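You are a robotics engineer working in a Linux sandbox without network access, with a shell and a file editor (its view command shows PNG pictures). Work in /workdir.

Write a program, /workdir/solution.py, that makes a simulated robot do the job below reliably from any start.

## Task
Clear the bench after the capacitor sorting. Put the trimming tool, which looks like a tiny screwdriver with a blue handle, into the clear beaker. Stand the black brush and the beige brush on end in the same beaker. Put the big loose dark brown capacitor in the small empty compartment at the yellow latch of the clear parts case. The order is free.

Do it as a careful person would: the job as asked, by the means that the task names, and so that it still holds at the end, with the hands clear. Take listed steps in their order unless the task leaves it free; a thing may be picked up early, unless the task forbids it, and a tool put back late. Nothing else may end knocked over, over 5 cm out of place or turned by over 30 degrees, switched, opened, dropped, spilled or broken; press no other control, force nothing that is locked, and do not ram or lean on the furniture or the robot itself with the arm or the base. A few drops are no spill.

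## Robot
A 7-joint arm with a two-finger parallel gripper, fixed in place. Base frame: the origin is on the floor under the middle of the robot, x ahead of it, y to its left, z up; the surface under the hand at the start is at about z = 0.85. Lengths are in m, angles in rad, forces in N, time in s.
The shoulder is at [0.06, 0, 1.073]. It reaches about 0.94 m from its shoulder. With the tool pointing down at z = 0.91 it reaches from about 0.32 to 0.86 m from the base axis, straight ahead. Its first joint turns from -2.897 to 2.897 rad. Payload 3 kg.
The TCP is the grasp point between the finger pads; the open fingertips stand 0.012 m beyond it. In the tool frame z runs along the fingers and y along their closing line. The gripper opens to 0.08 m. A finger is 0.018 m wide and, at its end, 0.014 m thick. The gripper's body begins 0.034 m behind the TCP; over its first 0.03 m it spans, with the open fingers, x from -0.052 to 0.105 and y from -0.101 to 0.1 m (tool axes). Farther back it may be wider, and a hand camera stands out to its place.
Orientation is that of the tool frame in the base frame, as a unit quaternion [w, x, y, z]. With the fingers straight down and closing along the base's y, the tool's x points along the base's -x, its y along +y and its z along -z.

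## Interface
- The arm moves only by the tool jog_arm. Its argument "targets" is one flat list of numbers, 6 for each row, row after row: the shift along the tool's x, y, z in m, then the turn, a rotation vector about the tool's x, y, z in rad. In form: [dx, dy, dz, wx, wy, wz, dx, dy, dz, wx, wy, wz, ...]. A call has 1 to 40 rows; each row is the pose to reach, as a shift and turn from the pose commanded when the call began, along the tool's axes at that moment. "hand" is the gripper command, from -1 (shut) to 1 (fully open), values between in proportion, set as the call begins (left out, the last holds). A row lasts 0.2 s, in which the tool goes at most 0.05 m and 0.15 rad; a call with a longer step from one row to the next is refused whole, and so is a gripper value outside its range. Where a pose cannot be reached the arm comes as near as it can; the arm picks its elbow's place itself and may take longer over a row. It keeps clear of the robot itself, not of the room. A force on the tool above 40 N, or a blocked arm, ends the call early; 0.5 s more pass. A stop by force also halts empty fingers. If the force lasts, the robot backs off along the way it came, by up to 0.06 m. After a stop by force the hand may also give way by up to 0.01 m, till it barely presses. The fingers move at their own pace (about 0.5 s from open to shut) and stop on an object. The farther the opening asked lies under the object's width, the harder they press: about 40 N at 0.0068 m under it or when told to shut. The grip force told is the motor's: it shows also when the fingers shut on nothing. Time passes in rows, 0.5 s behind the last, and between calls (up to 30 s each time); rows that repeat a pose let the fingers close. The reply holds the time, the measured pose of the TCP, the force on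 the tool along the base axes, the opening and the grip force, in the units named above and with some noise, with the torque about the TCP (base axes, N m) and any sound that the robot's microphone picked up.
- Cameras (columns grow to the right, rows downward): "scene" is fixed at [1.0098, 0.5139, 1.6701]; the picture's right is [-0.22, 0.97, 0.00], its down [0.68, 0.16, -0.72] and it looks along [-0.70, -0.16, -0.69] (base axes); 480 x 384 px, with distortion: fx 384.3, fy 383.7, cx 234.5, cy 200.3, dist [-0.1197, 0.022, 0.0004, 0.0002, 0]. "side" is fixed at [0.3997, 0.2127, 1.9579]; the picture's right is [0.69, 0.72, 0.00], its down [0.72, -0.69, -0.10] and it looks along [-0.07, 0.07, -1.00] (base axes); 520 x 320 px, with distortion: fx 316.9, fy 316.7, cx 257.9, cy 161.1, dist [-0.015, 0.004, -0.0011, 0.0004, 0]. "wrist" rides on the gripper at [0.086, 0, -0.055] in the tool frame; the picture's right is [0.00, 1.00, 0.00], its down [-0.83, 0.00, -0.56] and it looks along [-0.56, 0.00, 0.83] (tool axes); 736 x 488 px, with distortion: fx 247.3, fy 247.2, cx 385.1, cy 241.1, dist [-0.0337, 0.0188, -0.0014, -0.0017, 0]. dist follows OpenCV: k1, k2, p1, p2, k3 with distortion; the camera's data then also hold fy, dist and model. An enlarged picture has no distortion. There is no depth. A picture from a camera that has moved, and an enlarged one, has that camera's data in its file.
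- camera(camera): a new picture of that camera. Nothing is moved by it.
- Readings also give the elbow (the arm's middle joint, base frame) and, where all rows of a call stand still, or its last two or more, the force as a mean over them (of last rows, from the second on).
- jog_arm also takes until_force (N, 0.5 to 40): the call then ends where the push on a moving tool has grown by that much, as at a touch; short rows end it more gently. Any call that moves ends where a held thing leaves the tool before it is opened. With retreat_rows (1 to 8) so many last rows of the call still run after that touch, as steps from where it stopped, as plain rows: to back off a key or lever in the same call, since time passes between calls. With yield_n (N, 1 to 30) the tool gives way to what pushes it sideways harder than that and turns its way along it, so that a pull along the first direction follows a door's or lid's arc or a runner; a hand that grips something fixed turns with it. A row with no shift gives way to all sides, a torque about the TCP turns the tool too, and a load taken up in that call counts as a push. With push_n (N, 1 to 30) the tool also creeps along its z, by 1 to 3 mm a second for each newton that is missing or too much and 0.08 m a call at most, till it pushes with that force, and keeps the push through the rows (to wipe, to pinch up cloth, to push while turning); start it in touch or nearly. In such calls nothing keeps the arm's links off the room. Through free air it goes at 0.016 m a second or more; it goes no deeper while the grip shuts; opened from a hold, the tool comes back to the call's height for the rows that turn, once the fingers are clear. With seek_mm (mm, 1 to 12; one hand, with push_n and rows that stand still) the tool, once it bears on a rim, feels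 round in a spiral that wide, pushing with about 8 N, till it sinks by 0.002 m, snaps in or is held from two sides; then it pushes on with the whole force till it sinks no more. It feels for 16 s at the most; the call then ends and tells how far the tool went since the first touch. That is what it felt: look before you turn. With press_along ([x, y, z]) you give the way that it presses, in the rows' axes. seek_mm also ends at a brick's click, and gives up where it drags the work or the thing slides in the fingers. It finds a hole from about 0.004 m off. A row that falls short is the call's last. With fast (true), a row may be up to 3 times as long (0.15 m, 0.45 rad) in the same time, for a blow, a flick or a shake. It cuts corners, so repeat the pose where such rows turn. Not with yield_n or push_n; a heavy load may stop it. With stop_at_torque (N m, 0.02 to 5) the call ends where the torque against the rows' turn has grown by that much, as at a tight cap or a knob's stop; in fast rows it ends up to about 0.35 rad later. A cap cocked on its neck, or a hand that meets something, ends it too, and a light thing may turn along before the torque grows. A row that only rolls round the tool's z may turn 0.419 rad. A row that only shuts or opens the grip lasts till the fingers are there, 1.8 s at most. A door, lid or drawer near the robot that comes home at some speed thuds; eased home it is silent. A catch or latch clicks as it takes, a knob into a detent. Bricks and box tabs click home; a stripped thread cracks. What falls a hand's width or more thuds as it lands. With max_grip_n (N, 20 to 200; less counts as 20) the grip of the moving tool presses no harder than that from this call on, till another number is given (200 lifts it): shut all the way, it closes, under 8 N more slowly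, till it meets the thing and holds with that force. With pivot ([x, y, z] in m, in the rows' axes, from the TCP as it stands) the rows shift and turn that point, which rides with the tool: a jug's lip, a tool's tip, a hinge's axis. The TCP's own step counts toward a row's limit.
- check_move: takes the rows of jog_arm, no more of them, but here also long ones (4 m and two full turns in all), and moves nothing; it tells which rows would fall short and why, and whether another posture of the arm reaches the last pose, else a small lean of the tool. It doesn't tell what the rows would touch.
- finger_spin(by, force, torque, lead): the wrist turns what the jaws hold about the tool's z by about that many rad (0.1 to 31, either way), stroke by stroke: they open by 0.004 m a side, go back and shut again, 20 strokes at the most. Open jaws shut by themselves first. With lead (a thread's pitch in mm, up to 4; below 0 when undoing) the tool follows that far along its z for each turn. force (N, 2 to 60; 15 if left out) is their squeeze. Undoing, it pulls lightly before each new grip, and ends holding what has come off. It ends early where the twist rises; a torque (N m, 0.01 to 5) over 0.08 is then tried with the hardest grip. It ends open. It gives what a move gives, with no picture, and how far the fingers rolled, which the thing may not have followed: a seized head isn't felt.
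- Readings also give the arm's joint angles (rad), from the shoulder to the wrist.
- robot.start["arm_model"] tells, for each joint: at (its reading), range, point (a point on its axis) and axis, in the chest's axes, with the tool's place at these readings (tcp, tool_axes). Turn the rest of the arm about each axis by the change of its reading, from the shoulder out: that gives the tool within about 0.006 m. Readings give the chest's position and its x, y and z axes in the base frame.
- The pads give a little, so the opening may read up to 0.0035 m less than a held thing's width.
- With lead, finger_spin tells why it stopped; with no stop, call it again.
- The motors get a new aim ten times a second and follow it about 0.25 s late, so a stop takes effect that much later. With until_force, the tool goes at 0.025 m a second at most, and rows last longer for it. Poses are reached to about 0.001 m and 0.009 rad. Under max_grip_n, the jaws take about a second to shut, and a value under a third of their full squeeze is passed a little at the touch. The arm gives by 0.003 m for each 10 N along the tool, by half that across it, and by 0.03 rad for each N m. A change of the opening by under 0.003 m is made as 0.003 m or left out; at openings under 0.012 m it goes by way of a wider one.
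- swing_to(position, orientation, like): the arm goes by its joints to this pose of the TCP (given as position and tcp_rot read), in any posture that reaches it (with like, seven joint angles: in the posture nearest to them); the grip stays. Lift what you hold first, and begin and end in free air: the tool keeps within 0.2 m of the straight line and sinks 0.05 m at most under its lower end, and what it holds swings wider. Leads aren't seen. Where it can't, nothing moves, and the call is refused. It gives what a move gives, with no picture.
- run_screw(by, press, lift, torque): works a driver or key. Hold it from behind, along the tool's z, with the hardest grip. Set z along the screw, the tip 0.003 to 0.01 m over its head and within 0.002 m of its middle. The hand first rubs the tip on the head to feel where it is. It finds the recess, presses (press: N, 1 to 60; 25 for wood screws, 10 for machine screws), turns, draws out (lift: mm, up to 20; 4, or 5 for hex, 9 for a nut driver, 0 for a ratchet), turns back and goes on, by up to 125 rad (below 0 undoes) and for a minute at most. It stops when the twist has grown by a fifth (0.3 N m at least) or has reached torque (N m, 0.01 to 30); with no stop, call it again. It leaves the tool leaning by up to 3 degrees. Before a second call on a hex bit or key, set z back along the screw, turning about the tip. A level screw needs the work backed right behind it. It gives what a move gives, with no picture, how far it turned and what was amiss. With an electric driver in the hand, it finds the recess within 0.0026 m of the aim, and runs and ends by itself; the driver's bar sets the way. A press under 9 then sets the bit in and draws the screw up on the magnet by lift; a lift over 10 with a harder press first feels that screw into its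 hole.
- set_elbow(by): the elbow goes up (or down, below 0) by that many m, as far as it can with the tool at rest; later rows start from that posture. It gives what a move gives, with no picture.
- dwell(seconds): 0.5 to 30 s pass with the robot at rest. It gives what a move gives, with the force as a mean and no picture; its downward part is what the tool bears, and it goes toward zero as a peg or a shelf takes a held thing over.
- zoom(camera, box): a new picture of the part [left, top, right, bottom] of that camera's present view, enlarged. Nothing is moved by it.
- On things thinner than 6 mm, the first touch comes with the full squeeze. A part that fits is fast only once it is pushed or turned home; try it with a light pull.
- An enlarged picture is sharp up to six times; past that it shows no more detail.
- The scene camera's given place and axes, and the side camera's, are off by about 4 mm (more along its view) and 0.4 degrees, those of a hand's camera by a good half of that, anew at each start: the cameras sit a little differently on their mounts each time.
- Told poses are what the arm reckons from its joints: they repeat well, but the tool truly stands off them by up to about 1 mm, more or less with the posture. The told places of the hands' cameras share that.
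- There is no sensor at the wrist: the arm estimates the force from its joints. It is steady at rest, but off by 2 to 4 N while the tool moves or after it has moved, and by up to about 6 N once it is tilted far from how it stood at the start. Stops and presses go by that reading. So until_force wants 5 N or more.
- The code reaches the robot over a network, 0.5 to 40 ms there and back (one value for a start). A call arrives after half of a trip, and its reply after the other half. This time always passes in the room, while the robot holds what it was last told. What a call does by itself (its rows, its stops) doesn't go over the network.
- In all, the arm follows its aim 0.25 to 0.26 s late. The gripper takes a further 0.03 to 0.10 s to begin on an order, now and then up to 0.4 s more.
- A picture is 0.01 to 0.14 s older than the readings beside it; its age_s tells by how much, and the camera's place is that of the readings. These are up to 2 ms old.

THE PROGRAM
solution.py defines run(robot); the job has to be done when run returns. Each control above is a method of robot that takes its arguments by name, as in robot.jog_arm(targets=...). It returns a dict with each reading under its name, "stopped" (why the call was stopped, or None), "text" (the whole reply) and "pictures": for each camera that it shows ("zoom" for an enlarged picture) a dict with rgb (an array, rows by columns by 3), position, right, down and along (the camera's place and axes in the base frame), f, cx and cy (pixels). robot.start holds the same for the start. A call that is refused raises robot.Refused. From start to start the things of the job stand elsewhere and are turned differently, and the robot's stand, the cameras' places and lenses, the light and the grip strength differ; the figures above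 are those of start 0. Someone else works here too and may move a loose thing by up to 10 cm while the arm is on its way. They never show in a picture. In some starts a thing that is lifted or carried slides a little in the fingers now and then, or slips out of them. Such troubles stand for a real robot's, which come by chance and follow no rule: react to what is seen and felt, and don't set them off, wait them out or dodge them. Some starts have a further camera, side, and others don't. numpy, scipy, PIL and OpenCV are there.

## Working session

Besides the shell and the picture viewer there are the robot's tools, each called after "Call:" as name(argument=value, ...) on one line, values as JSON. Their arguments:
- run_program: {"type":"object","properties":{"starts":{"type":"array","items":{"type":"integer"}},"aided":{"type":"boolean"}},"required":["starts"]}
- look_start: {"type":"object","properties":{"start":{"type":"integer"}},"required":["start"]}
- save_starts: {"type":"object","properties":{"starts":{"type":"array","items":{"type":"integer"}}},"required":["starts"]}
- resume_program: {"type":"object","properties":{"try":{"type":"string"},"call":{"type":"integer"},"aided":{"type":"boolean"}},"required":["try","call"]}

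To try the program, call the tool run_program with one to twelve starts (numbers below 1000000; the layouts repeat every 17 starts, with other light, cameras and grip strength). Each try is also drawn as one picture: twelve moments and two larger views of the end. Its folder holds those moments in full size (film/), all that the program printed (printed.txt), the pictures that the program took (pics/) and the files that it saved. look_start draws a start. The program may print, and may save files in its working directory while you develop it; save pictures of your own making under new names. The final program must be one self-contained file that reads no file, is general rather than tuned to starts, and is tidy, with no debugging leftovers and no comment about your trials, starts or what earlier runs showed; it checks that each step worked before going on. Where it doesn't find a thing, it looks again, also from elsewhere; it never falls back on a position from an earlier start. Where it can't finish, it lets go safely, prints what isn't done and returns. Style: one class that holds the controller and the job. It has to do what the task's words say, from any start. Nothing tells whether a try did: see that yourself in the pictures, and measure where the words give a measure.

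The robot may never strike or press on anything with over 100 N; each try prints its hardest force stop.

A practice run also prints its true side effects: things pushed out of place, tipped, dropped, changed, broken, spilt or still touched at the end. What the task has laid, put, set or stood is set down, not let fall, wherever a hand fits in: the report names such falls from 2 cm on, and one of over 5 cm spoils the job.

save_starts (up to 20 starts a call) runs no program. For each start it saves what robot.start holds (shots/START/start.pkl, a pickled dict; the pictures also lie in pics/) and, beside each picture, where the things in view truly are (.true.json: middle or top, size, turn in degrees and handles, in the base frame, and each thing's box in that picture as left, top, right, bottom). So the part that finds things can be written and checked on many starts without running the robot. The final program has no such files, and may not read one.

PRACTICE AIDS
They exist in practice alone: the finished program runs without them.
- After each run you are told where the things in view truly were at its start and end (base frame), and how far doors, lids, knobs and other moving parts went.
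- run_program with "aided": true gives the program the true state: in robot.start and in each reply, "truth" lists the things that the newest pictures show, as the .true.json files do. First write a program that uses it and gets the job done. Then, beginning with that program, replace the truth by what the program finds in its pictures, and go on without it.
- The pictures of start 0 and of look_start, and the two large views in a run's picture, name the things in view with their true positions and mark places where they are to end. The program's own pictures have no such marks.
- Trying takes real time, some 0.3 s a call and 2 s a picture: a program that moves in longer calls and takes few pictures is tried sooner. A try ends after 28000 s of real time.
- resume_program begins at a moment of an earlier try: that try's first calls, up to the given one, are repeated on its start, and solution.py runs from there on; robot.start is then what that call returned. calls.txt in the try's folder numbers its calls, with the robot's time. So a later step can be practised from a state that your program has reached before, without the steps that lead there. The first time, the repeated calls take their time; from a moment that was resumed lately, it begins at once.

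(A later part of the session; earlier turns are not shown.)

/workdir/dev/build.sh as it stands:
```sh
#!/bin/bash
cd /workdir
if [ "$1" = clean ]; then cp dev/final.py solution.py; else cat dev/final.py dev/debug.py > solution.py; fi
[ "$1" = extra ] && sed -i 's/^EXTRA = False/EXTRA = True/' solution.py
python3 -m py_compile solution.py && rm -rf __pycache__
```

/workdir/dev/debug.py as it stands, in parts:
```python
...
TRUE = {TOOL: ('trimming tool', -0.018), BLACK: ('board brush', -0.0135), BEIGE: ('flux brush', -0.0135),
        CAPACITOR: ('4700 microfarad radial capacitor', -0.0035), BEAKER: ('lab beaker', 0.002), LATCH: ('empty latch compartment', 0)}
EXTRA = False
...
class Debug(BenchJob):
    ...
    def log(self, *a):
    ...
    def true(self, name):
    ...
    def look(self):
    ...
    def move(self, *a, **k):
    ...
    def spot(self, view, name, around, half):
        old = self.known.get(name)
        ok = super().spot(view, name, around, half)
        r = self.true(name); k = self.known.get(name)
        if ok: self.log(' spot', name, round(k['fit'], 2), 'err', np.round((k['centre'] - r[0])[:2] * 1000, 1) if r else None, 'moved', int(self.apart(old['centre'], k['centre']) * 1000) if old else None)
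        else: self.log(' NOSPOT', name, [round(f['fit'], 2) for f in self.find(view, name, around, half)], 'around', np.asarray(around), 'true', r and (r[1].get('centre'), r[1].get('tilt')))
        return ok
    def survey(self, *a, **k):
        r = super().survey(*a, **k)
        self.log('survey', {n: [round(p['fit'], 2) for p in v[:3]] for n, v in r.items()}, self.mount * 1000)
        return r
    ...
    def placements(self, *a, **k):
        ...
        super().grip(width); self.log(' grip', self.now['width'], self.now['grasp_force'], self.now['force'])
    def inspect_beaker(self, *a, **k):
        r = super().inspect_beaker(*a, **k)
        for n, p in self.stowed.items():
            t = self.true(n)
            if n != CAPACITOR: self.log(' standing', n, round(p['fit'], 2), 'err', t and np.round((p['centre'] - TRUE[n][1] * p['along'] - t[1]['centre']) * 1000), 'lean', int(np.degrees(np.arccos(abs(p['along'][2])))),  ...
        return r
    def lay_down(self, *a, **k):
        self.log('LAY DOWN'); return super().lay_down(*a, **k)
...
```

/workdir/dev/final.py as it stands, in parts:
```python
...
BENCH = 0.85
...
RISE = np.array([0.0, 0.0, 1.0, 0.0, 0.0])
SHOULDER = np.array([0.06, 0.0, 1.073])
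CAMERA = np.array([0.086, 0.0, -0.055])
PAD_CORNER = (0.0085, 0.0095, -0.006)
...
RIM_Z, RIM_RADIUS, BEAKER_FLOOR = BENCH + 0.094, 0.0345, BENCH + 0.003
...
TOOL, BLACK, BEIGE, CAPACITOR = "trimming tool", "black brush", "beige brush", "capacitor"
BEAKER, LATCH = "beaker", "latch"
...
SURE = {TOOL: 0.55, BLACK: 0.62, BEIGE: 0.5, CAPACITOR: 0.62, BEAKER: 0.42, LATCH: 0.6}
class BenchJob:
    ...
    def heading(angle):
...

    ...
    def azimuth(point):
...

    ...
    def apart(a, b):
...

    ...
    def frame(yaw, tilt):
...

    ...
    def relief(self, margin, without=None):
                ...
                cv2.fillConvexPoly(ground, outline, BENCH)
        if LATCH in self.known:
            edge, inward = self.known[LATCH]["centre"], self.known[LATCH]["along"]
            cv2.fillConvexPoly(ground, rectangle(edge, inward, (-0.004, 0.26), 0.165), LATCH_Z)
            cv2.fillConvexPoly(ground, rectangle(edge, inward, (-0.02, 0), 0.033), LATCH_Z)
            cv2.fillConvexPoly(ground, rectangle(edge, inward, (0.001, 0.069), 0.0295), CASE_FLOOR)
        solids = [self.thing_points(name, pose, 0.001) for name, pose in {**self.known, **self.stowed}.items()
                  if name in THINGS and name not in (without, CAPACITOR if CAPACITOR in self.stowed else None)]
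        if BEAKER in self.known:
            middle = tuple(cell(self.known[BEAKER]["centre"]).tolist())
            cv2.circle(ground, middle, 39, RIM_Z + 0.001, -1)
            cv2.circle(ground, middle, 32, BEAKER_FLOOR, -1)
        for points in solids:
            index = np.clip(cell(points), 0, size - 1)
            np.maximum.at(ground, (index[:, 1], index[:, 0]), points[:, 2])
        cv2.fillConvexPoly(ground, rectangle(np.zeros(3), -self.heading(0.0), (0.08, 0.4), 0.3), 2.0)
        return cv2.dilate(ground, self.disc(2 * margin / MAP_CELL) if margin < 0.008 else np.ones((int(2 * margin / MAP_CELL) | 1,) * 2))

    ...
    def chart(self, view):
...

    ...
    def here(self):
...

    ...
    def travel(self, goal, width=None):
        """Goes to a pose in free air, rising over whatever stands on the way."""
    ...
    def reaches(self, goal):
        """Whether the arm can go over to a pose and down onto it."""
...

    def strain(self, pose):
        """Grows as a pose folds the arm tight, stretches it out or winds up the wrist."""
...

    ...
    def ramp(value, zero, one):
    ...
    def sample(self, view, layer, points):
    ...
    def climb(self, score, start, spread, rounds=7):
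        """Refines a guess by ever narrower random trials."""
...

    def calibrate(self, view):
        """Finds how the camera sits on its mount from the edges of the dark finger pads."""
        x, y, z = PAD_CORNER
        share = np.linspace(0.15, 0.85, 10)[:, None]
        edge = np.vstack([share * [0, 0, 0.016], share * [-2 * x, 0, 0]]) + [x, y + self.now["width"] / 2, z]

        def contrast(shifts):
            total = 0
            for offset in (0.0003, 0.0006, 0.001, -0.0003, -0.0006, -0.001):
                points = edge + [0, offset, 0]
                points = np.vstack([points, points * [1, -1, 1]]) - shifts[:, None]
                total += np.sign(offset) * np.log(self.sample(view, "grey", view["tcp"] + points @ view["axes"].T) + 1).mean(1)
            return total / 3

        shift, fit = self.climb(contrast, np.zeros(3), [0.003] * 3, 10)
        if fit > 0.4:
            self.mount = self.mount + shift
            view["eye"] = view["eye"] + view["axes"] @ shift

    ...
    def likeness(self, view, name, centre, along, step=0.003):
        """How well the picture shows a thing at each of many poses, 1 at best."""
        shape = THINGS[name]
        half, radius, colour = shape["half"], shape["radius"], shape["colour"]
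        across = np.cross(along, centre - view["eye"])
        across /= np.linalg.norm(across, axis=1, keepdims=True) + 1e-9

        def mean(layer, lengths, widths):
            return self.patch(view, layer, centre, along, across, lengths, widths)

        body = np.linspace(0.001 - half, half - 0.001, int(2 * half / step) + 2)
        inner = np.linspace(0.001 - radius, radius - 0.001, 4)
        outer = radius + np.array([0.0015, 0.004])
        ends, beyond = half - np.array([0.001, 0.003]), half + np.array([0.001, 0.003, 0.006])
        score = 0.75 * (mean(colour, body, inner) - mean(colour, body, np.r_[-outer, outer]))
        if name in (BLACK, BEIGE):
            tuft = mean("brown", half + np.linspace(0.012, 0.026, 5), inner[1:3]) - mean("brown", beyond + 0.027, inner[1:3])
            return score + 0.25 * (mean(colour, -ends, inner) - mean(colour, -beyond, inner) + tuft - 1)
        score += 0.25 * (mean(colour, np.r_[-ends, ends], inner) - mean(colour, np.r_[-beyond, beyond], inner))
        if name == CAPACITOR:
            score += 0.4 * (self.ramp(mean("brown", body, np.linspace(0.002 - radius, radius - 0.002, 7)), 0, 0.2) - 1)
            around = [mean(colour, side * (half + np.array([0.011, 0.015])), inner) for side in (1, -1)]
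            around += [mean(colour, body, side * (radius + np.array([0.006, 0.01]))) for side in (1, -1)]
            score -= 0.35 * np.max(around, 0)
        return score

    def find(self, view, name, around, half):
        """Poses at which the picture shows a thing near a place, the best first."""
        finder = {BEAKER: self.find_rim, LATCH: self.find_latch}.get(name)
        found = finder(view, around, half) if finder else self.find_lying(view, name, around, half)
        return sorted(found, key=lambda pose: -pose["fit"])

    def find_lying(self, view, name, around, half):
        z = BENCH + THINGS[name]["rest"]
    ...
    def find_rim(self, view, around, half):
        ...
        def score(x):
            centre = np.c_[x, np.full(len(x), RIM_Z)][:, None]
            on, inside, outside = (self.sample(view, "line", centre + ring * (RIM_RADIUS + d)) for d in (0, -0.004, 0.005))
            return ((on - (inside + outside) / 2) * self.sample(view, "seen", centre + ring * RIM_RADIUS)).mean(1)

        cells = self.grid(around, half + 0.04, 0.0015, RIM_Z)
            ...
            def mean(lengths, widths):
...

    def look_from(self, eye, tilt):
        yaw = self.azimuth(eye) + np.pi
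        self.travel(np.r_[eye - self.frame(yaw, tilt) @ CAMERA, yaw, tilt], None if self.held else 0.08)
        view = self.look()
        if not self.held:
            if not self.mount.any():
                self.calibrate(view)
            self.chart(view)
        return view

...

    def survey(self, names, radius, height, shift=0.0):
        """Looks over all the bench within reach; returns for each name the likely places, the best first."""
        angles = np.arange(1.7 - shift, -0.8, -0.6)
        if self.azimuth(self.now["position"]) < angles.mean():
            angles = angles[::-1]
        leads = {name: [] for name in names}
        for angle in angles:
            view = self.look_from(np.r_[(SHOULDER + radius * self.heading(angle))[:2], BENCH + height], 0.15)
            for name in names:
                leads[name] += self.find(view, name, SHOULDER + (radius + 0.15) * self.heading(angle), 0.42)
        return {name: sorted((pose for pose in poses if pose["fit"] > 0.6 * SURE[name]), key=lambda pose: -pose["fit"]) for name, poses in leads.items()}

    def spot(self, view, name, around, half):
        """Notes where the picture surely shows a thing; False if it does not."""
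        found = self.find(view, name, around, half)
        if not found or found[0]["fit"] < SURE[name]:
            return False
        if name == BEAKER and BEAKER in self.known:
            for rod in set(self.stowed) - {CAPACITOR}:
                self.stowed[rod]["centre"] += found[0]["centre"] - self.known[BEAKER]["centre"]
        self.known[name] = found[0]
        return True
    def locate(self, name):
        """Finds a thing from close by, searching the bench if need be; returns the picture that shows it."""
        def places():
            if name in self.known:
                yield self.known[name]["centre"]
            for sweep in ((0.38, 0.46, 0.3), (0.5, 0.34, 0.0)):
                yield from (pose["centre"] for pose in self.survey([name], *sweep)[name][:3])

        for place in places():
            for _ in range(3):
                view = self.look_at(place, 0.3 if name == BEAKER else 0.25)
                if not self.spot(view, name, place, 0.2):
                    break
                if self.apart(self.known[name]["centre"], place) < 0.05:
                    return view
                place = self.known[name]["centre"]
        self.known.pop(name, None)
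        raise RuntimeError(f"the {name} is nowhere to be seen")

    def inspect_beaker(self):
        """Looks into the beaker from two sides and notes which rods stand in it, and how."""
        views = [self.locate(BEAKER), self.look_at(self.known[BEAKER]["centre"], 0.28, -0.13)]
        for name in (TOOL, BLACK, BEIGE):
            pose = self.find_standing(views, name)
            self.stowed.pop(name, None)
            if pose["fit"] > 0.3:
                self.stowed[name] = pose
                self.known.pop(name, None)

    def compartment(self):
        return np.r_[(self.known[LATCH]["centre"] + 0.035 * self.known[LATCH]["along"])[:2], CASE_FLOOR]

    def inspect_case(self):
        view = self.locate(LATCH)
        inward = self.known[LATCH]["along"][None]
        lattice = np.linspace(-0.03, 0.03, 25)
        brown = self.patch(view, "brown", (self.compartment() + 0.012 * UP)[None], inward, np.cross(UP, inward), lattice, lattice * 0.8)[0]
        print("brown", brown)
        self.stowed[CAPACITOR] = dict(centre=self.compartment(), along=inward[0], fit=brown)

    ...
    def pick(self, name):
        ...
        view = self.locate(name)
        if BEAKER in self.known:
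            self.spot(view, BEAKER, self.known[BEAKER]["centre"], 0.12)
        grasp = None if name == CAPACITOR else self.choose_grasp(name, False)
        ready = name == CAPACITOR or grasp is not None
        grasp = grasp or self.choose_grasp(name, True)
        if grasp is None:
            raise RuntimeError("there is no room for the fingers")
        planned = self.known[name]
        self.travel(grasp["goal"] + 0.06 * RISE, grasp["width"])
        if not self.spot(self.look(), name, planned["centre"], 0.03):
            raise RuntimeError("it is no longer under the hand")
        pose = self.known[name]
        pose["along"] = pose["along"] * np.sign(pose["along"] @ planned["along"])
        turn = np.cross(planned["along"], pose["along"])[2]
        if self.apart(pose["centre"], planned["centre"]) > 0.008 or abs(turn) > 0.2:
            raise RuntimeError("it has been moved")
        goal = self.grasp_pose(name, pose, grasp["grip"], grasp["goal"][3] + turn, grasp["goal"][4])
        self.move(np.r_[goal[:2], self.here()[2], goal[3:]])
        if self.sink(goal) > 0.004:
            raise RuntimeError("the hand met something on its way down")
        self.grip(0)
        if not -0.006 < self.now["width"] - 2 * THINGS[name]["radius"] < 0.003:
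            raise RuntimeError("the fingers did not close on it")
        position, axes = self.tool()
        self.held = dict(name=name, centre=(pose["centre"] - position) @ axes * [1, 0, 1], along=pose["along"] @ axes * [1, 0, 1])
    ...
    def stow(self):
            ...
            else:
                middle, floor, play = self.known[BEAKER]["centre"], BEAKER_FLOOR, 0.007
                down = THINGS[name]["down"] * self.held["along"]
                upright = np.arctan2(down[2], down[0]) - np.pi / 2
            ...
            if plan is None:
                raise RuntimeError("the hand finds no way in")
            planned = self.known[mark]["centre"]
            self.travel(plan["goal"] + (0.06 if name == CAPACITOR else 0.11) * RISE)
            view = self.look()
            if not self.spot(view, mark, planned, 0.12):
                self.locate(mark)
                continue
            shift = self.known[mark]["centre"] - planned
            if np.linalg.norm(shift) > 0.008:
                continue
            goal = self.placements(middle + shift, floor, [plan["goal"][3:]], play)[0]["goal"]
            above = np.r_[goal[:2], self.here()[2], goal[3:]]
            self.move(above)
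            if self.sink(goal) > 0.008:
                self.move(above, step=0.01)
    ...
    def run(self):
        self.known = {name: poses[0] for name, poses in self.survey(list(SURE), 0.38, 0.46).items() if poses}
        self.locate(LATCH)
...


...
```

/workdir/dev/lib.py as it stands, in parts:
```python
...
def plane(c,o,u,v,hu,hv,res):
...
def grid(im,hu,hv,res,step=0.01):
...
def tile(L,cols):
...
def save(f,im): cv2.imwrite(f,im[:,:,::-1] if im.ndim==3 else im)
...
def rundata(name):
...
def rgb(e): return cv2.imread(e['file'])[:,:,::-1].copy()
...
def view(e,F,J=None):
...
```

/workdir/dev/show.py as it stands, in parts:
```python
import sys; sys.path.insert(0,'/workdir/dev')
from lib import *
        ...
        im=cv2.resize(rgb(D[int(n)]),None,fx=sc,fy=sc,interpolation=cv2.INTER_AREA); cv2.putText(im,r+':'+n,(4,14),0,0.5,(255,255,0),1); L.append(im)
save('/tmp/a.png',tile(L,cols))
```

```bash
cd /workdir; cat > /tmp/e.py <<'E'
import sys; sys.path.insert(0,'/workdir/dev')
from lib import *
import final as F
np.set_printoptions(precision=3,suppress=True,linewidth=200)
L=[]
for run,n in [('start27',2),('start27',4),('start27',16),('start27',196),('start26',4),('start26',6)]:
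    A=rundata(run); D={e['n']:e for e in A['data']}
    J,v=view(D[n],F); t=[e['truth'].get('4700 microfarad radial capacitor') for e in A['data']]; t=[x for x in t if x][0]
    print([(round(f['fit'],2),f['centre']) for f in J.find(v,F.CAPACITOR,t['centre'],0.04)])
    g=J.grid(t['centre'],0.04,0.0004,0.859)
    v['rgb']=rgb(D[n]); 
    L+=[plane(dict(D[n]['pic'],rgb=v['rgb']),t['centre'],[0,1,0],[1,0,0],0.04,0.04,0.0004)]+[np.clip(J.sample(v,k,g)*255,0,255).astype(np.uint8) for k in ('shade','lump','brown')]
save('/tmp/a.png',tile(L,8))
E
rm /tmp/a.png; python3 /tmp/e.py
```

```text
[]
[(0.36, array([0.068, 0.557, 0.859]))]
[(0.81, array([0.068, 0.561, 0.859]))]
[(0.71, array([0.069, 0.56 , 0.859]))]
[(0.56, array([0.394, 0.416, 0.859]))]
[(0.39, array([0.394, 0.413, 0.859]))]
```

View /tmp/a.png

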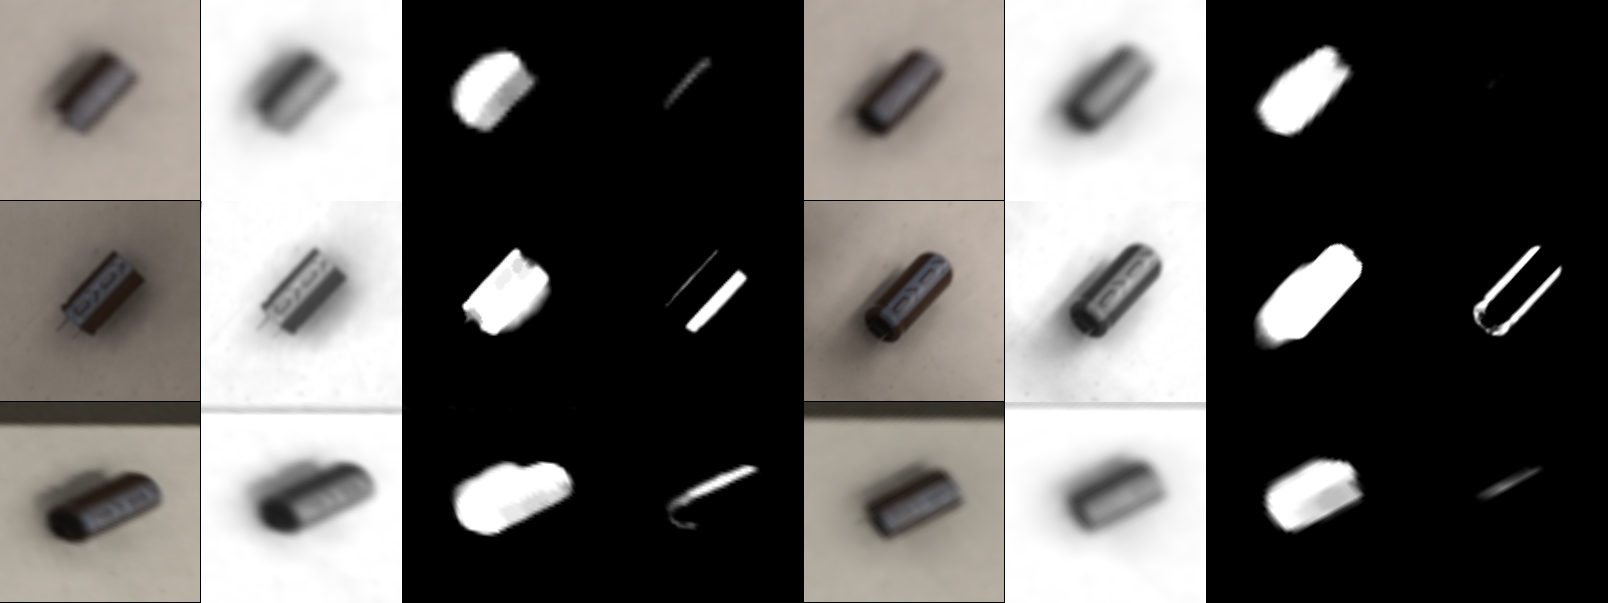

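```bash
cd /workdir; cat > dev/ed.py <<'E'
class Ed:
    def __init__(s,f='/workdir/dev/final.py'): s.f=f; s.t=open(f).read()
    def rep(s,a,b):
        assert s.t.count(a)==1,(s.t.count(a),a); s.t=s.t.replace(a,b)
    def method(s,name,new):
        import re
        m=re.search(r'(    @staticmethod\n)?    def '+name+r'\(',s.t); assert m,name
        e=re.search(r'\n\n(?=    (def |@|# [A-Z])|\ndef )',s.t[m.end():])
        s.t=s.t[:m.start()]+new.strip('\n')+s.t[m.end()+e.start():] if new.strip() else s.t[:m.start()]+s.t[m.end()+e.end():]
    def save(s): open(s.f,'w').write(s.t)
E
cat > /tmp/p.py <<'E'
import sys; sys.path.insert(0,'/workdir/dev')
from ed import Ed
e=Ed()
e.method('calibrate','''
    def calibrate(self, views):
        """Finds how the camera sits on its mount from the edges of the dark finger pads."""
        x, y, z = PAD_CORNER
        share = np.linspace(0.15, 0.85, 10)[:, None]
        edge = np.vstack([share * [0, 0, 0.016], share * [-2 * x, 0, 0]]) + [x, y + self.now["width"] / 2, z]

        def contrast(shifts):
            total = 0
            for view, offset in itertools.product(views, (0.0003, 0.0006, 0.001, -0.0003, -0.0006, -0.001)):
                points = edge + [0, offset, 0]
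                points = np.vstack([points, points * [1, -1, 1]]) - shifts[:, None]
                total += np.sign(offset) * np.log(self.sample(view, "grey", view["tcp"] + points @ view["axes"].T) + 1).mean(1)
            return total / 3 / len(views)

        shift, fit = self.climb(contrast, np.zeros(3), [0.003] * 3, 10)
        if fit > 0.3:
            self.mount = self.mount + shift
            for view in views:
                view["eye"] = view["eye"] + view["axes"] @ shift
''')
e.rep('''        across = np.cross(along, centre - view["eye"])
        across /= np.linalg.norm(across, axis=1, keepdims=True) + 1e-9
''','''        sight = centre - view["eye"]
        distance = np.linalg.norm(sight, axis=1, keepdims=True)
        across = np.cross(along, sight / distance)
        across /= np.linalg.norm(across, axis=1, keepdims=True) + 1e-9
        end_on = np.abs((along * sight).sum(1, keepdims=True)) / distance
        along = along + np.cross(sight / distance, across) * end_on * 0.7 * radius / half
''')
e.rep('''            score += 0.4 * (self.ramp(mean("brown", body, np.linspace(0.002 - radius, radius - 0.002, 7)), 0, 0.2) - 1)
''','''            brown = self.ramp(mean("brown", body, np.linspace(0.002 - radius, radius - 0.002, 7)), 0, 0.15)
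            score += (0.1 + 0.3 * self.ramp(distance[:, 0], 0.42, 0.3)) * (brown - 1)
''')
e.rep('''        return sorted(found, key=lambda pose: -pose["fit"])

    def find_lying''','''        return sorted(found, key=lambda pose: -pose["fit"])

    def find_lying''')
e.rep('''            return ((on - (inside + outside) / 2) * self.sample(view, "seen", centre + ring * RIM_RADIUS)).mean(1)
''','''            seen = self.sample(view, "seen", centre + ring * RIM_RADIUS)
            return ((on - (inside + outside) / 2) * seen).mean(1) / np.maximum(seen.mean(1), 0.75)
''')
e.method('look_from','''
    def look_from(self, pose):
        self.travel(pose, None if self.held else 0.08)
        return self.look()

    def behind(self, eye, yaw, tilt):
        """The hand's pose that puts the camera at a point."""
        return np.r_[eye - self.frame(yaw, tilt) @ CAMERA, yaw, tilt]
''')
e.method('look_at','''
    def look_at(self, place, height):
        """Looks down on a place from straight above, as far as the arm reaches."""
        angle = self.azimuth(place)
        eye = np.r_[(SHOULDER + np.clip(self.apart(place, SHOULDER), 0.25, 0.78) * self.heading(angle))[:2], BENCH + height]
        poses = [self.behind(eye, angle + np.pi + turn, 0.35) for turn in np.arange(-1.4, 3.0, 0.7)]
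        return self.look_from(min(poses, key=lambda pose: self.strain(pose) + 0.1 * abs(pose[3] - self.yaw)))
''')
e.method('survey','''
    def survey(self, names, radius, height, shift=0.0):
        """Looks over all the bench within reach; returns for each name the likely poses, the best first."""
        angles = np.arange(1.7 - shift, -0.7, -0.55)
        if self.azimuth(self.now["position"]) < angles.mean():
            angles = angles[::-1]
        views = [self.look_from(self.behind(np.r_[(SHOULDER + radius * self.heading(a))[:2], BENCH + height], a + np.pi, 0.2)) for a in angles]
        if not self.mount.any():
            self.calibrate(views)
        leads = {name: [] for name in names}
        for view, angle in zip(views, angles):
            self.chart(view)
            for name in names:
                leads[name] += self.find(view, name, SHOULDER + (radius + 0.12) * self.heading(angle), 0.42)
        for name, poses in leads.items():
            leads[name] = []
            for pose in sorted(poses, key=lambda pose: -pose["fit"]):
                if pose["fit"] > 0.6 * SURE[name] and all(self.apart(pose["centre"], other["centre"]) > 0.04 for other in leads[name]):
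                    leads[name].append(pose)
        return leads
''')
e.method('spot','''
    def note(self, name, pose):
        if name == BEAKER and BEAKER in self.known:
            for rod in set(self.stowed) - {CAPACITOR}:
                self.stowed[rod]["centre"] += pose["centre"] - self.known[BEAKER]["centre"]
        self.known[name] = pose

    def spot(self, view, name, around, half):
        """Notes where the picture surely shows a thing; False if it does not."""
        found = self.find(view, name, around, half)
        if found and found[0]["fit"] > SURE[name]:
            self.note(name, found[0])
            return True
        return False

    def confirm(self, view, name):
        """A thing's pose in the picture if it still is where it was noted, else None."""
        noted = self.known[name]
        for pose in self.find(view, name, noted["centre"], 0.02):
            in_line = name == BEAKER or abs(pose["along"] @ noted["along"]) > 0.98
            if pose["fit"] > 0.65 * SURE[name] and self.apart(pose["centre"], noted["centre"]) < 0.007 and in_line:
                return pose
        return None
''')
e.rep('''                view = self.look_at(place, 0.3 if name == BEAKER else 0.25)
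''','''                view = self.look_at(place, 0.3 if name == BEAKER else 0.25)
                if not self.held:
                    self.chart(view)
''')
e.rep("for sweep in ((0.38, 0.46, 0.3), (0.5, 0.34, 0.0)):","for sweep in ((0.4, 0.42, 0.27), (0.55, 0.32, 0.0)):")
e.rep("self.survey(list(SURE), 0.38, 0.46)","self.survey(list(SURE), 0.42, 0.42)")
e.method('inspect_beaker','''
    def inspect_beaker(self):
        """Looks into the beaker from above and from two sides, and notes which rods stand in it and how."""
        for _ in range(3):
            views = [self.locate(BEAKER)]
            middle = self.known[BEAKER]["centre"]
            neutral = self.azimuth(middle) + np.pi
            turns = sorted((0.4, 2.0) if self.yaw - neutral > 0 else (-1.2, 0.4), key=lambda turn: abs(neutral + turn - self.yaw))
            views += [self.look_from(np.r_[middle[:2], RIM_Z + 0.11, neutral + turn, -0.35]) for turn in turns]
            if self.confirm(views[-1], BEAKER):
                break
        for name in (TOOL, BLACK, BEIGE):
            pose = self.find_standing(views, name)
            if pose["fit"] > (0.2 if name in self.stowed else 0.35):
                self.stowed[name] = pose
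                self.known.pop(name, None)
            else:
                self.stowed.pop(name, None)
''')
e.rep('''        view = self.locate(LATCH)
        inward''','''        view = self.look_at(self.compartment(), 0.22)
        inward''')
e.rep('''        if BEAKER in self.known:
            self.spot(view, BEAKER, self.known[BEAKER]["centre"], 0.12)
''','''        if not self.confirm(view, BEAKER):
            self.spot(view, BEAKER, self.known[BEAKER]["centre"], 0.12)
''')
e.rep('''        planned = self.known[name]
        self.travel(grasp["goal"] + 0.06 * RISE, grasp["width"])
        if not self.spot(self.look(), name, planned["centre"], 0.03):
            raise RuntimeError("it is no longer under the hand")
        pose = self.known[name]
        pose["along"] = pose["along"] * np.sign(pose["along"] @ planned["along"])
        turn = np.cross(planned["along"], pose["along"])[2]
        if self.apart(pose["centre"], planned["centre"]) > 0.008 or abs(turn) > 0.2:
            raise RuntimeError("it has been moved")
''','''        self.travel(grasp["goal"] + 0.06 * RISE, grasp["width"])
        planned, pose = self.known[name], self.confirm(self.look(), name)
        if pose is None:
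            raise RuntimeError("it is no longer under the hand")
        pose["along"] = pose["along"] * np.sign(pose["along"] @ planned["along"])
        turn = np.cross(planned["along"], pose["along"])[2]
''')
e.rep('''            planned = self.known[mark]["centre"]
            self.travel(plan["goal"] + (0.06 if name == CAPACITOR else 0.11) * RISE)
            view = self.look()
            if not self.spot(view, mark, planned, 0.12):
                self.locate(mark)
                continue
            shift = self.known[mark]["centre"] - planned
            if np.linalg.norm(shift) > 0.008:
                continue
            goal = self.placements(middle + shift, floor, [plan["goal"][3:]], play)[0]["goal"]
            above = np.r_[goal[:2], self.here()[2], goal[3:]]
            self.move(above)
''','''            goal = plan["goal"]
            above = goal + (0.06 if name == CAPACITOR else 0.11) * RISE
            if not self.confirm(self.look_from(np.r_[above[:4], max(above[4], -0.6)]), mark):
                self.locate(mark)
                continue
            if above[4] < -0.6:
                self.travel(above)
''')
e.save()
d=Ed('/workdir/dev/debug.py')
d.rep('''    def survey(self''','''    def confirm(self, view, name):
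        k = super().confirm(view, name); r = self.true(name)
        if k: self.log(' confirm', name, round(k['fit'], 2), 'err', np.round((k['centre'] - r[0])[:2] * 1000, 1) if r else None)
        elif name != BEAKER or self.apart(view['eye'], self.known[name]['centre']) < 0.13: self.log(' NOCONFIRM', name, [round(f['fit'], 2) for f in self.find(view, name, self.known[name]['centre'], 0.02)], self.known[name]['centre'], 'true', r and r[0])
        return k
    def find_standing(self, views, n):
        p = super().find_standing(views, n); t = self.true(n)
        there = t and self.apart(t[1]['centre'], self.known[BEAKER]['centre']) < 0.04
        self.log(' standing' if there else ' absent', n, round(p['fit'], 2), *(['err', np.round((p['centre'] - TRUE[n][1] * p['along'] - t[1]['centre']) * 1000), 'lean', int(np.degrees(np.arccos(abs(p['along'][2])))), 'true tilt', t[1]['tilt']] if there else []))
        return p
    def survey(self''')
a=d.t.index('    def inspect_beaker'); b=d.t.index('    def lay_down'); d.t=d.t[:a]+d.t[b:]
d.rep("        else: self.log(' NOSPOT'","        elif half > 0.15: self.log(' NOSPOT'")
d.save()
E
python3 /tmp/p.py && dev/build.sh extra
```

```text
(no output)
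```

Call:
run_program(starts=[28,29,30,31,32,33,34,35], aided=true)

```text
start 28: the program ran to its end; ended at 252 s after 222 calls; force stops 0; side effects: beaker was pushed out of place; picture: runs/007_start28/film.png
truly, at the start (base frame, m): trimming tool middle [0.044, 0.505, 0.854], turned 172.0 degrees; lab beaker middle [0.346, 0.305, 0.897], turned -96.0 degrees; board brush middle [0.256, 0.447, 0.855], turned -89.0 degrees; flux brush middle [0.448, 0.17, 0.855], turned 41.0 degrees; 4700 microfarad radial capacitor middle [0.11, 0.619, 0.859], turned -102.0 degrees; empty latch compartment top [0.409, 0.677, 0.852], turned -60.0 degrees; stock sheet middle [0.622, 0.367, 0.85], its own corners [[0.441, 0.381, 0.851], [0.67, 0.192, 0.85], [0.803, 0.354, 0.851], [0.574, 0.543, 0.85]], 100% lying open
truly, at the end (base frame, m): trimming tool middle [0.261, 0.312, 0.883], turned -114.0 degrees; lab beaker middle [0.265, 0.313, 0.897], turned -111.0 degrees; board brush middle [0.264, 0.319, 0.914], turned 98.0 degrees; flux brush middle [0.358, 0.328, 0.855], turned -97.0 degrees; 4700 microfarad radial capacitor middle [0.411, 0.678, 0.861], turned -58.0 degrees; empty latch compartment top [0.409, 0.677, 0.852], turned -60.0 degrees; case latch middle [0.369, 0.654, 0.907], slid to 0.0 (shut 0.012, open 0.0); 22 microfarad axial capacitor middle [0.35, 0.727, 0.874], turned -42.0 degrees; 47 microfarad 25 volt radial capacitor middle [0.364, 0.704, 0.864], turned -47.0 degrees; 470 microfarad 25 volt radial capacitor middle [0.353, 0.723, 0.866], turned -131.0 degrees; bead capacitor middle [0.377, 0.71, 0.864], turned -12.0 degrees; film capacitor middle [0.318, 0.646, 0.861], turned 168.0 degrees; 22 microfarad radial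 capacitor middle [0.384, 0.727, 0.869], turned 12.0 degrees; film capacitor middle [0.342, 0.67, 0.854], turned 131.0 degrees; film capacitor middle [0.349, 0.627, 0.861], turned -135.0 degrees; 22 microfarad radial capacitor middle [0.362, 0.73, 0.866], turned -57.0 degrees
truly, parts that move: alcohol pump dish slides from 0 (shut) to 7 (open) mm: -0 at the start, -0 to -0 on the way, -0 at the end; fan switch slides from 0 (shut) to 14 (open) mm: 0 at the start, 0 to 0 on the way, 0 at the end; case latch slides from 12 (shut) to 0 (open) mm: 0 at the start, 0 to 0 on the way, 0 at the end
black brush: it slipped from the fingers
beige brush: it does not go in
beige brush: there is no room for the fingers
beige brush: there is no room for the fingers
beige brush: there is no room for the fingers
beige brush: there is no room for the fingers
beige brush: there is no room for the fingers
brown 0.0570372
Not put away: beige brush

start 29: the program ran to its end; ended at 161 s after 129 calls; force stops 0; side effects: none; picture: runs/007_start29/film.png
truly, at the start (base frame, m): trimming tool middle [0.317, 0.45, 0.854], turned -171.0 degrees; lab beaker middle [0.428, 0.294, 0.897], turned 155.0 degrees; board brush middle [0.097, 0.484, 0.855], turned -160.0 degrees; flux brush middle [0.491, 0.124, 0.855], turned 178.0 degrees; 4700 microfarad radial capacitor middle [0.174, 0.57, 0.859], turned -50.0 degrees; empty latch compartment top [0.48, 0.678, 0.852], turned -60.0 degrees
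truly, at the end (base frame, m): trimming tool middle [0.43, 0.293, 0.884], turned -94.0 degrees; lab beaker middle [0.428, 0.294, 0.897], turned 155.0 degrees; board brush middle [0.097, 0.484, 0.855], turned -160.0 degrees; flux brush middle [0.434, 0.291, 0.914], turned 3.0 degrees; 4700 microfarad radial capacitor middle [0.476, 0.685, 0.861], turned -58.0 degrees; empty latch compartment top [0.48, 0.678, 0.852], turned -60.0 degrees; case latch middle [0.44, 0.654, 0.907], slid to 0.0 (shut 0.012, open 0.0); film capacitor middle [0.389, 0.646, 0.861], turned 168.0 degrees; 22 microfarad axial capacitor middle [0.421, 0.727, 0.874], turned -42.0 degrees; film capacitor middle [0.419, 0.627, 0.861], turned -135.0 degrees; 47 microfarad 25 volt radial capacitor middle [0.434, 0.704, 0.864], turned -47.0 degrees; film capacitor middle [0.413, 0.67, 0.854], turned 131.0 degrees; film capacitor middle [0.402, 0.656, 0.854], turned -47.0 degrees; 470 microfarad 25 volt radial capacitor middle [0.423, 0.723, 0.866], turned -131.0 degrees; film capacitor middle [0.399, 0.619, 0.861], turned -64.0 degrees; bead capacitor middle [0.447, 0.71, 0.864], turned -12.0 degrees
truly, parts that move: case latch slides from 12 (shut) to 0 (open) mm: 0 at the start, 0 to 0 on the way, 0 at the end; alcohol pump dish slides from 0 (shut) to 7 (open) mm: -0 at the start, -0 to -0 on the way, -0 at the end
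black brush: the way leads past the robot's stand
black brush: the way leads past the robot's stand
black brush: the way leads past the robot's stand
black brush: the way leads past the robot's stand
black brush: the way leads past the robot's stand
black brush: the way leads past the robot's stand
brown 0.052296087
Not put away: black brush

start 30: the program ran to its end; ended at 208 s after 154 calls; force stops 0; side effects: none; picture: runs/007_start30/film.png
truly, at the start (base frame, m): trimming tool middle [0.054, 0.538, 0.854], turned -161.0 degrees; lab beaker middle [0.244, 0.302, 0.897], turned 103.0 degrees; board brush middle [0.149, 0.548, 0.855], turned -138.0 degrees; flux brush middle [0.572, 0.176, 0.855], turned 175.0 degrees; 4700 microfarad radial capacitor middle [0.105, 0.626, 0.859], turned 57.0 degrees; empty latch compartment top [0.409, 0.677, 0.852], turned -60.0 degrees
truly, at the end (base frame, m): trimming tool middle [0.226, 0.303, 0.894], turned 2.0 degrees; lab beaker middle [0.244, 0.302, 0.897], turned 103.0 degrees; board brush middle [0.239, 0.316, 0.915], turned 164.0 degrees; flux brush middle [0.234, 0.304, 0.918], turned 152.0 degrees; 4700 microfarad radial capacitor middle [0.408, 0.68, 0.861], turned 120.0 degrees; empty latch compartment top [0.409, 0.677, 0.852], turned -60.0 degrees; case latch middle [0.369, 0.654, 0.907], slid to 0.0 (shut 0.012, open 0.0); 22 microfarad axial capacitor middle [0.35, 0.727, 0.874], turned -42.0 degrees; 47 microfarad 25 volt radial capacitor middle [0.364, 0.704, 0.864], turned -47.0 degrees; 470 microfarad 25 volt radial capacitor middle [0.353, 0.723, 0.866], turned -131.0 degrees; bead capacitor middle [0.377, 0.71, 0.864], turned -12.0 degrees; film capacitor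 middle [0.318, 0.646, 0.861], turned 168.0 degrees; 22 microfarad radial capacitor middle [0.384, 0.727, 0.869], turned 12.0 degrees; film capacitor middle [0.342, 0.67, 0.854], turned 131.0 degrees; film capacitor middle [0.349, 0.627, 0.861], turned -135.0 degrees; 470 microfarad 25 volt radial capacitor middle [0.37, 0.705, 0.857], turned 121.0 degrees
truly, parts that move: alcohol pump dish slides from 0 (shut) to 7 (open) mm: -0 at the start, -0 to -0 on the way, -0 at the end; fan switch slides from 0 (shut) to 14 (open) mm: 0 at the start, 0 to 0 on the way, 0 at the end; case latch slides from 12 (shut) to 0 (open) mm: 0 at the start, 0 to 0 on the way, 0 at the end
brown 0.062240668
The bench is cleared.

start 31: the program ran to its end; ended at 186 s after 143 calls; force stops 0; side effects: none; picture: runs/007_start31/film.png
truly, at the start (base frame, m): trimming tool middle [0.142, 0.528, 0.854], turned 1.0 degrees; lab beaker middle [0.345, 0.248, 0.897], turned 127.0 degrees; board brush middle [0.258, 0.458, 0.855], turned 171.0 degrees; flux brush middle [0.514, 0.198, 0.855], turned -12.0 degrees; 4700 microfarad radial capacitor middle [0.045, 0.556, 0.859], turned 101.0 degrees; empty latch compartment top [0.445, 0.713, 0.852], turned -60.0 degrees; 680 microfarad radial capacitor middle [0.382, 0.538, 0.856], turned -50.0 degrees; 680 microfarad radial capacitor middle [0.388, 0.555, 0.856], turned -37.0 degrees
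truly, at the end (base frame, m): trimming tool middle [0.336, 0.263, 0.894], turned -56.0 degrees; lab beaker middle [0.345, 0.248, 0.897], turned 127.0 degrees; board brush middle [0.337, 0.252, 0.915], turned 130.0 degrees; flux brush middle [0.348, 0.251, 0.919], turned 167.0 degrees; 4700 microfarad radial capacitor middle [0.442, 0.719, 0.861], turned 121.0 degrees; empty latch compartment top [0.445, 0.713, 0.852], turned -60.0 degrees; case latch middle [0.404, 0.689, 0.907], slid to 0.0 (shut 0.012, open 0.0); film capacitor middle [0.353, 0.682, 0.861], turned 168.0 degrees; film capacitor middle [0.384, 0.662, 0.861], turned -135.0 degrees; film capacitor middle [0.363, 0.654, 0.861], turned -64.0 degrees; film capacitor middle [0.367, 0.691, 0.854], turned -47.0 degrees; film capacitor middle [0.387, 0.67, 0.854], turned -149.0 degrees; film capacitor middle [0.348, 0.67, 0.854], turned 77.0 degrees; film capacitor middle [0.377, 0.705, 0.854], turned 131.0 degrees; film capacitor middle [0.384, 0.633, 0.861], turned -165.0 degrees; film capacitor middle [0.401, 0.684, 0.855], turned 121.0 degrees
truly, parts that move: alcohol pump dish slides from 0 (shut) to 7 (open) mm: -0 at the start, -0 to -0 on the way, -0 at the end; case latch slides from 12 (shut) to 0 (open) mm: 0 at the start, 0 to 0 on the way, 0 at the end
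black brush: it is no longer under the hand
brown 0.07198018
The bench is cleared.

start 32: the program ran to its end; ended at 184 s after 146 calls; force stops 0; side effects: none; picture: runs/007_start32/film.png
truly, at the start (base frame, m): trimming tool middle [0.288, 0.463, 0.854], turned 65.0 degrees; lab beaker middle [0.483, 0.101, 0.897], turned 96.0 degrees; board brush middle [0.122, 0.461, 0.855], turned -144.0 degrees; flux brush middle [0.579, 0.092, 0.855], turned -130.0 degrees; 4700 microfarad radial capacitor middle [0.218, 0.626, 0.859], turned 97.0 degrees; empty latch compartment top [0.48, 0.678, 0.852], turned -60.0 degrees; 680 microfarad radial capacitor middle [0.43, 0.485, 0.856], turned 166.0 degrees; 680 microfarad radial capacitor middle [0.418, 0.503, 0.856], turned -50.0 degrees; 680 microfarad radial capacitor middle [0.43, 0.505, 0.858], turned 143.0 degrees; 680 microfarad radial capacitor middle [0.459, 0.492, 0.859], turned 139.0 degrees; 680 microfarad radial capacitor middle [0.423, 0.52, 0.856], turned -37.0 degrees; 680 microfarad radial capacitor middle [0.443, 0.513, 0.856], turned 142.0 degrees; 680 microfarad radial capacitor middle [0.466, 0.502, 0.86], turned 141.0 degrees
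truly, at the end (base frame, m): trimming tool middle [0.49, 0.112, 0.893], turned -149.0 degrees; lab beaker middle [0.483, 0.101, 0.897], turned 96.0 degrees; board brush middle [0.122, 0.461, 0.855], turned -144.0 degrees; flux brush middle [0.48, 0.111, 0.914], turned 80.0 degrees; 4700 microfarad radial capacitor middle [0.478, 0.684, 0.861], turned 121.0 degrees; empty latch compartment top [0.48, 0.678, 0.852], turned -60.0 degrees; case latch middle [0.44, 0.654, 0.907], slid to 0.0 (shut 0.012, open 0.0); film capacitor middle [0.389, 0.646, 0.861], turned 168.0 degrees; 22 microfarad axial capacitor middle [0.421, 0.727, 0.874], turned -42.0 degrees; film capacitor middle [0.419, 0.627, 0.861], turned -135.0 degrees; 47 microfarad 25 volt radial capacitor middle [0.434, 0.704, 0.864], turned -47.0 degrees; film capacitor middle [0.413, 0.67, 0.854], turned 131.0 degrees; film capacitor middle [0.402, 0.656, 0.854], turned -47.0 degrees; film capacitor middle [0.399, 0.619, 0.861], turned -64.0 degrees; 470 microfarad 25 volt radial capacitor middle [0.423, 0.723, 0.866], turned -131.0 degrees; bead capacitor middle [0.447, 0.71, 0.864], turned -12.0 degrees
truly, parts that move: case latch slides from 12 (shut) to 0 (open) mm: 0 at the start, 0 to 0 on the way, 0 at the end; alcohol pump dish slides from 0 (shut) to 7 (open) mm: -0 at the start, -0 to -0 on the way, -0 at the end; fan switch slides from 0 (shut) to 14 (open) mm: 0 at the start, 0 to 0 on the way, 0 at the end; fan rotor turns from 0 (shut) to 360 (open) degrees: -0 at the start, -0 to -0 on the way, -0 at the end
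black brush: the way leads past the robot's stand
black brush: the way leads past the robot's stand
black brush: the way leads past the robot's stand
black brush: the way leads past the robot's stand
black brush: the way leads past the robot's stand
black brush: the way leads past the robot's stand
brown 0.04081616
Not put away: black brush

start 33: the program ran to its end; ended at 174 s after 137 calls; force stops 1, the hardest at 40 N; side effects: none; picture: runs/007_start33/film.png
truly, at the start (base frame, m): trimming tool middle [-0.012, 0.501, 0.854], turned 157.0 degrees; lab beaker middle [0.522, 0.198, 0.897], turned 62.0 degrees; board brush middle [0.171, 0.443, 0.855], turned -168.0 degrees; flux brush middle [0.216, 0.306, 0.855], turned 159.0 degrees; 4700 microfarad radial capacitor middle [0.09, 0.589, 0.859], turned -82.0 degrees; empty latch compartment top [0.409, 0.678, 0.852], turned -60.0 degrees; 680 microfarad radial capacitor middle [0.359, 0.485, 0.856], turned 166.0 degrees; 680 microfarad radial capacitor middle [0.388, 0.492, 0.859], turned 139.0 degrees; 680 microfarad radial capacitor middle [0.359, 0.505, 0.858], turned 143.0 degrees; 680 microfarad radial capacitor middle [0.395, 0.502, 0.86], turned 141.0 degrees; 680 microfarad radial capacitor middle [0.347, 0.503, 0.856], turned -50.0 degrees; 680 microfarad radial capacitor middle [0.372, 0.513, 0.856], turned 142.0 degrees; 680 microfarad radial capacitor middle [0.424, 0.48, 0.856], turned -105.0 degrees; 680 microfarad radial capacitor middle [0.39, 0.516, 0.86], turned 173.0 degrees; 680 microfarad radial capacitor middle [0.352, 0.52, 0.856], turned -37.0 degrees; 680 microfarad radial capacitor middle [0.416, 0.495, 0.856], turned -97.0 degrees
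truly, at the end (base frame, m): trimming tool middle [0.517, 0.221, 0.894], turned -89.0 degrees; lab beaker middle [0.522, 0.202, 0.897], turned 64.0 degrees; board brush middle [0.171, 0.443, 0.855], turned -168.0 degrees; flux brush middle [0.528, 0.212, 0.92], turned -116.0 degrees; 4700 microfarad radial capacitor middle [0.41, 0.676, 0.861], turned -59.0 degrees; empty latch compartment top [0.409, 0.678, 0.852], turned -60.0 degrees; case latch middle [0.369, 0.654, 0.907], slid to 0.0 (shut 0.012, open 0.0); 22 microfarad axial capacitor middle [0.35, 0.727, 0.874], turned -42.0 degrees; 47 microfarad 25 volt radial capacitor middle [0.364, 0.704, 0.864], turned -47.0 degrees; 470 microfarad 25 volt radial capacitor middle [0.352, 0.723, 0.866], turned -131.0 degrees; bead capacitor middle [0.377, 0.71, 0.864], turned -12.0 degrees; film capacitor middle [0.318, 0.646, 0.861], turned 168.0 degrees; 22 microfarad radial capacitor middle [0.384, 0.727, 0.869], turned 12.0 degrees; film capacitor middle [0.342, 0.67, 0.854], turned 131.0 degrees; film capacitor middle [0.348, 0.627, 0.861], turned -135.0 degrees; 470 microfarad 25 volt radial capacitor middle [0.37, 0.705, 0.857], turned 121.0 degrees
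truly, parts that move: alcohol pump dish slides from 0 (shut) to 7 (open) mm: -0 at the start, -0 to -0 on the way, -0 at the end; fan switch slides from 0 (shut) to 14 (open) mm: 0 at the start, 0 to 0 on the way, 0 at the end; case latch slides from 12 (shut) to 0 (open) mm: 0 at the start, 0 to 0 on the way, 0 at the end
trimming tool: the fingers did not close on it
black brush: the way leads past the robot's stand
black brush: the way leads past the robot's stand
black brush: the way leads past the robot's stand
black brush: the way leads past the robot's stand
black brush: the way leads past the robot's stand
black brush: the way leads past the robot's stand
brown 0.05898911
Not put away: black brush

start 34: the program ran to its end; ended at 180 s after 165 calls; force stops 0; side effects: none; picture: runs/007_start34/film.png
truly, at the start (base frame, m): trimming tool middle [0.047, 0.546, 0.854], turned 73.0 degrees; lab beaker middle [0.488, 0.282, 0.897], turned -22.0 degrees; board brush middle [0.256, 0.564, 0.855], turned -160.0 degrees; flux brush middle [0.501, 0.119, 0.855], turned -55.0 degrees; 4700 microfarad radial capacitor middle [0.132, 0.61, 0.859], turned -118.0 degrees; empty latch compartment top [0.445, 0.713, 0.852], turned -60.0 degrees; 680 microfarad radial capacitor middle [0.382, 0.538, 0.856], turned -50.0 degrees; 680 microfarad radial capacitor middle [0.395, 0.521, 0.856], turned 166.0 degrees; 680 microfarad radial capacitor middle [0.394, 0.541, 0.858], turned 143.0 degrees; 680 microfarad radial capacitor middle [0.388, 0.555, 0.856], turned -37.0 degrees; 680 microfarad radial capacitor middle [0.408, 0.548, 0.856], turned 142.0 degrees; 680 microfarad radial capacitor middle [0.423, 0.527, 0.859], turned 139.0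 degrees; 680 microfarad radial capacitor middle [0.394, 0.565, 0.856], turned -89.0 degrees; 680 microfarad radial capacitor middle [0.43, 0.537, 0.86], turned 141.0 degrees; 680 microfarad radial capacitor middle [0.406, 0.565, 0.86], turned -89.0 degrees; 680 microfarad radial capacitor middle [0.418, 0.559, 0.859], turned -89.0 degrees
truly, at the end (base frame, m): trimming tool middle [0.047, 0.546, 0.854], turned 73.0 degrees; lab beaker middle [0.488, 0.282, 0.897], turned -22.0 degrees; board brush middle [0.485, 0.295, 0.918], turned 87.0 degrees; flux brush middle [0.489, 0.284, 0.918], turned 119.0 degrees; 4700 microfarad radial capacitor middle [0.445, 0.714, 0.861], turned -58.0 degrees; empty latch compartment top [0.445, 0.713, 0.852], turned -60.0 degrees; case latch middle [0.404, 0.689, 0.907], slid to 0.0 (shut 0.012, open 0.0); film capacitor middle [0.353, 0.682, 0.861], turned 168.0 degrees; film capacitor middle [0.384, 0.662, 0.861], turned -135.0 degrees; film capacitor middle [0.363, 0.654, 0.861], turned -64.0 degrees; film capacitor middle [0.367, 0.691, 0.854], turned -47.0 degrees; film capacitor middle [0.387, 0.67, 0.854], turned -149.0 degrees; film capacitor middle [0.348, 0.67, 0.854], turned 77.0 degrees; film capacitor middle [0.377, 0.705, 0.854], turned 131.0 degrees; film capacitor middle [0.384, 0.633, 0.861], turned -165.0 degrees; film capacitor middle [0.401, 0.684, 0.855], turned 121.0 degrees
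truly, parts that move: alcohol pump dish slides from 0 (shut) to 7 (open) mm: -0 at the start, -0 to -0 on the way, -0 at the end; case latch slides from 12 (shut) to 0 (open) mm: 0 at the start, 0 to 0 on the way, 0 at the end; fan switch slides from 0 (shut) to 14 (open) mm: 0 at the start, 0 to 0 on the way, 0 at the end
trimming tool: the way leads past the robot's stand
trimming tool: the way leads past the robot's stand
trimming tool: the way leads past the robot's stand
trimming tool: the way leads past the robot's stand
trimming tool: the way leads past the robot's stand
trimming tool: the way leads past the robot's stand
brown 0.06768136
Not put away: trimming tool

start 35: the program ran to its end; ended at 201 s after 154 calls; force stops 0; side effects: none; picture: runs/007_start35/film.png
truly, at the start (base frame, m): trimming tool middle [0.15, 0.445, 0.854], turned -22.0 degrees; lab beaker middle [0.417, 0.214, 0.897], turned -130.0 degrees; board brush middle [0.326, 0.425, 0.855], turned -131.0 degrees; flux brush middle [0.271, 0.302, 0.855], turned -83.0 degrees; 4700 microfarad radial capacitor middle [0.145, 0.611, 0.859], turned 139.0 degrees; empty latch compartment top [0.445, 0.713, 0.852], turned -60.0 degrees; 680 microfarad radial capacitor middle [0.382, 0.538, 0.856], turned -50.0 degrees; 680 microfarad radial capacitor middle [0.395, 0.521, 0.856], turned 166.0 degrees; 680 microfarad radial capacitor middle [0.394, 0.541, 0.858], turned 143.0 degrees; 680 microfarad radial capacitor middle [0.388, 0.555, 0.856], turned -37.0 degrees; 680 microfarad radial capacitor middle [0.423, 0.527, 0.859], turned 139.0 degrees; 680 microfarad radial capacitor middle [0.408, 0.548, 0.856], turned 142.0 degrees; 680 microfarad radial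 capacitor middle [0.43, 0.537, 0.86], turned 141.0 degrees
truly, at the end (base frame, m): trimming tool middle [0.413, 0.211, 0.884], turned -86.0 degrees; lab beaker middle [0.417, 0.214, 0.897], turned -130.0 degrees; board brush middle [0.412, 0.211, 0.915], turned 154.0 degrees; flux brush middle [0.423, 0.228, 0.92], turned 149.0 degrees; 4700 microfarad radial capacitor middle [0.439, 0.72, 0.861], turned 121.0 degrees; empty latch compartment top [0.445, 0.713, 0.852], turned -60.0 degrees; case latch middle [0.404, 0.689, 0.907], slid to 0.0 (shut 0.012, open 0.0); film capacitor middle [0.353, 0.682, 0.861], turned 168.0 degrees; film capacitor middle [0.384, 0.662, 0.861], turned -135.0 degrees; film capacitor middle [0.363, 0.654, 0.861], turned -64.0 degrees; film capacitor middle [0.367, 0.691, 0.854], turned -47.0 degrees; film capacitor middle [0.348, 0.67, 0.854], turned 77.0 degrees; film capacitor middle [0.387, 0.67, 0.854], turned -149.0 degrees; film capacitor middle [0.377, 0.705, 0.854], turned 131.0 degrees; film capacitor middle [0.384, 0.633, 0.861], turned -165.0 degrees; film capacitor middle [0.401, 0.684, 0.855], turned 121.0 degrees
truly, parts that move: alcohol pump dish slides from 0 (shut) to 7 (open) mm: -0 at the start, -0 to -0 on the way, -0 at the end; case latch slides from 12 (shut) to 0 (open) mm: 0 at the start, 0 to 0 on the way, 0 at the end
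brown 0.059139185
The bench is cleared.
```

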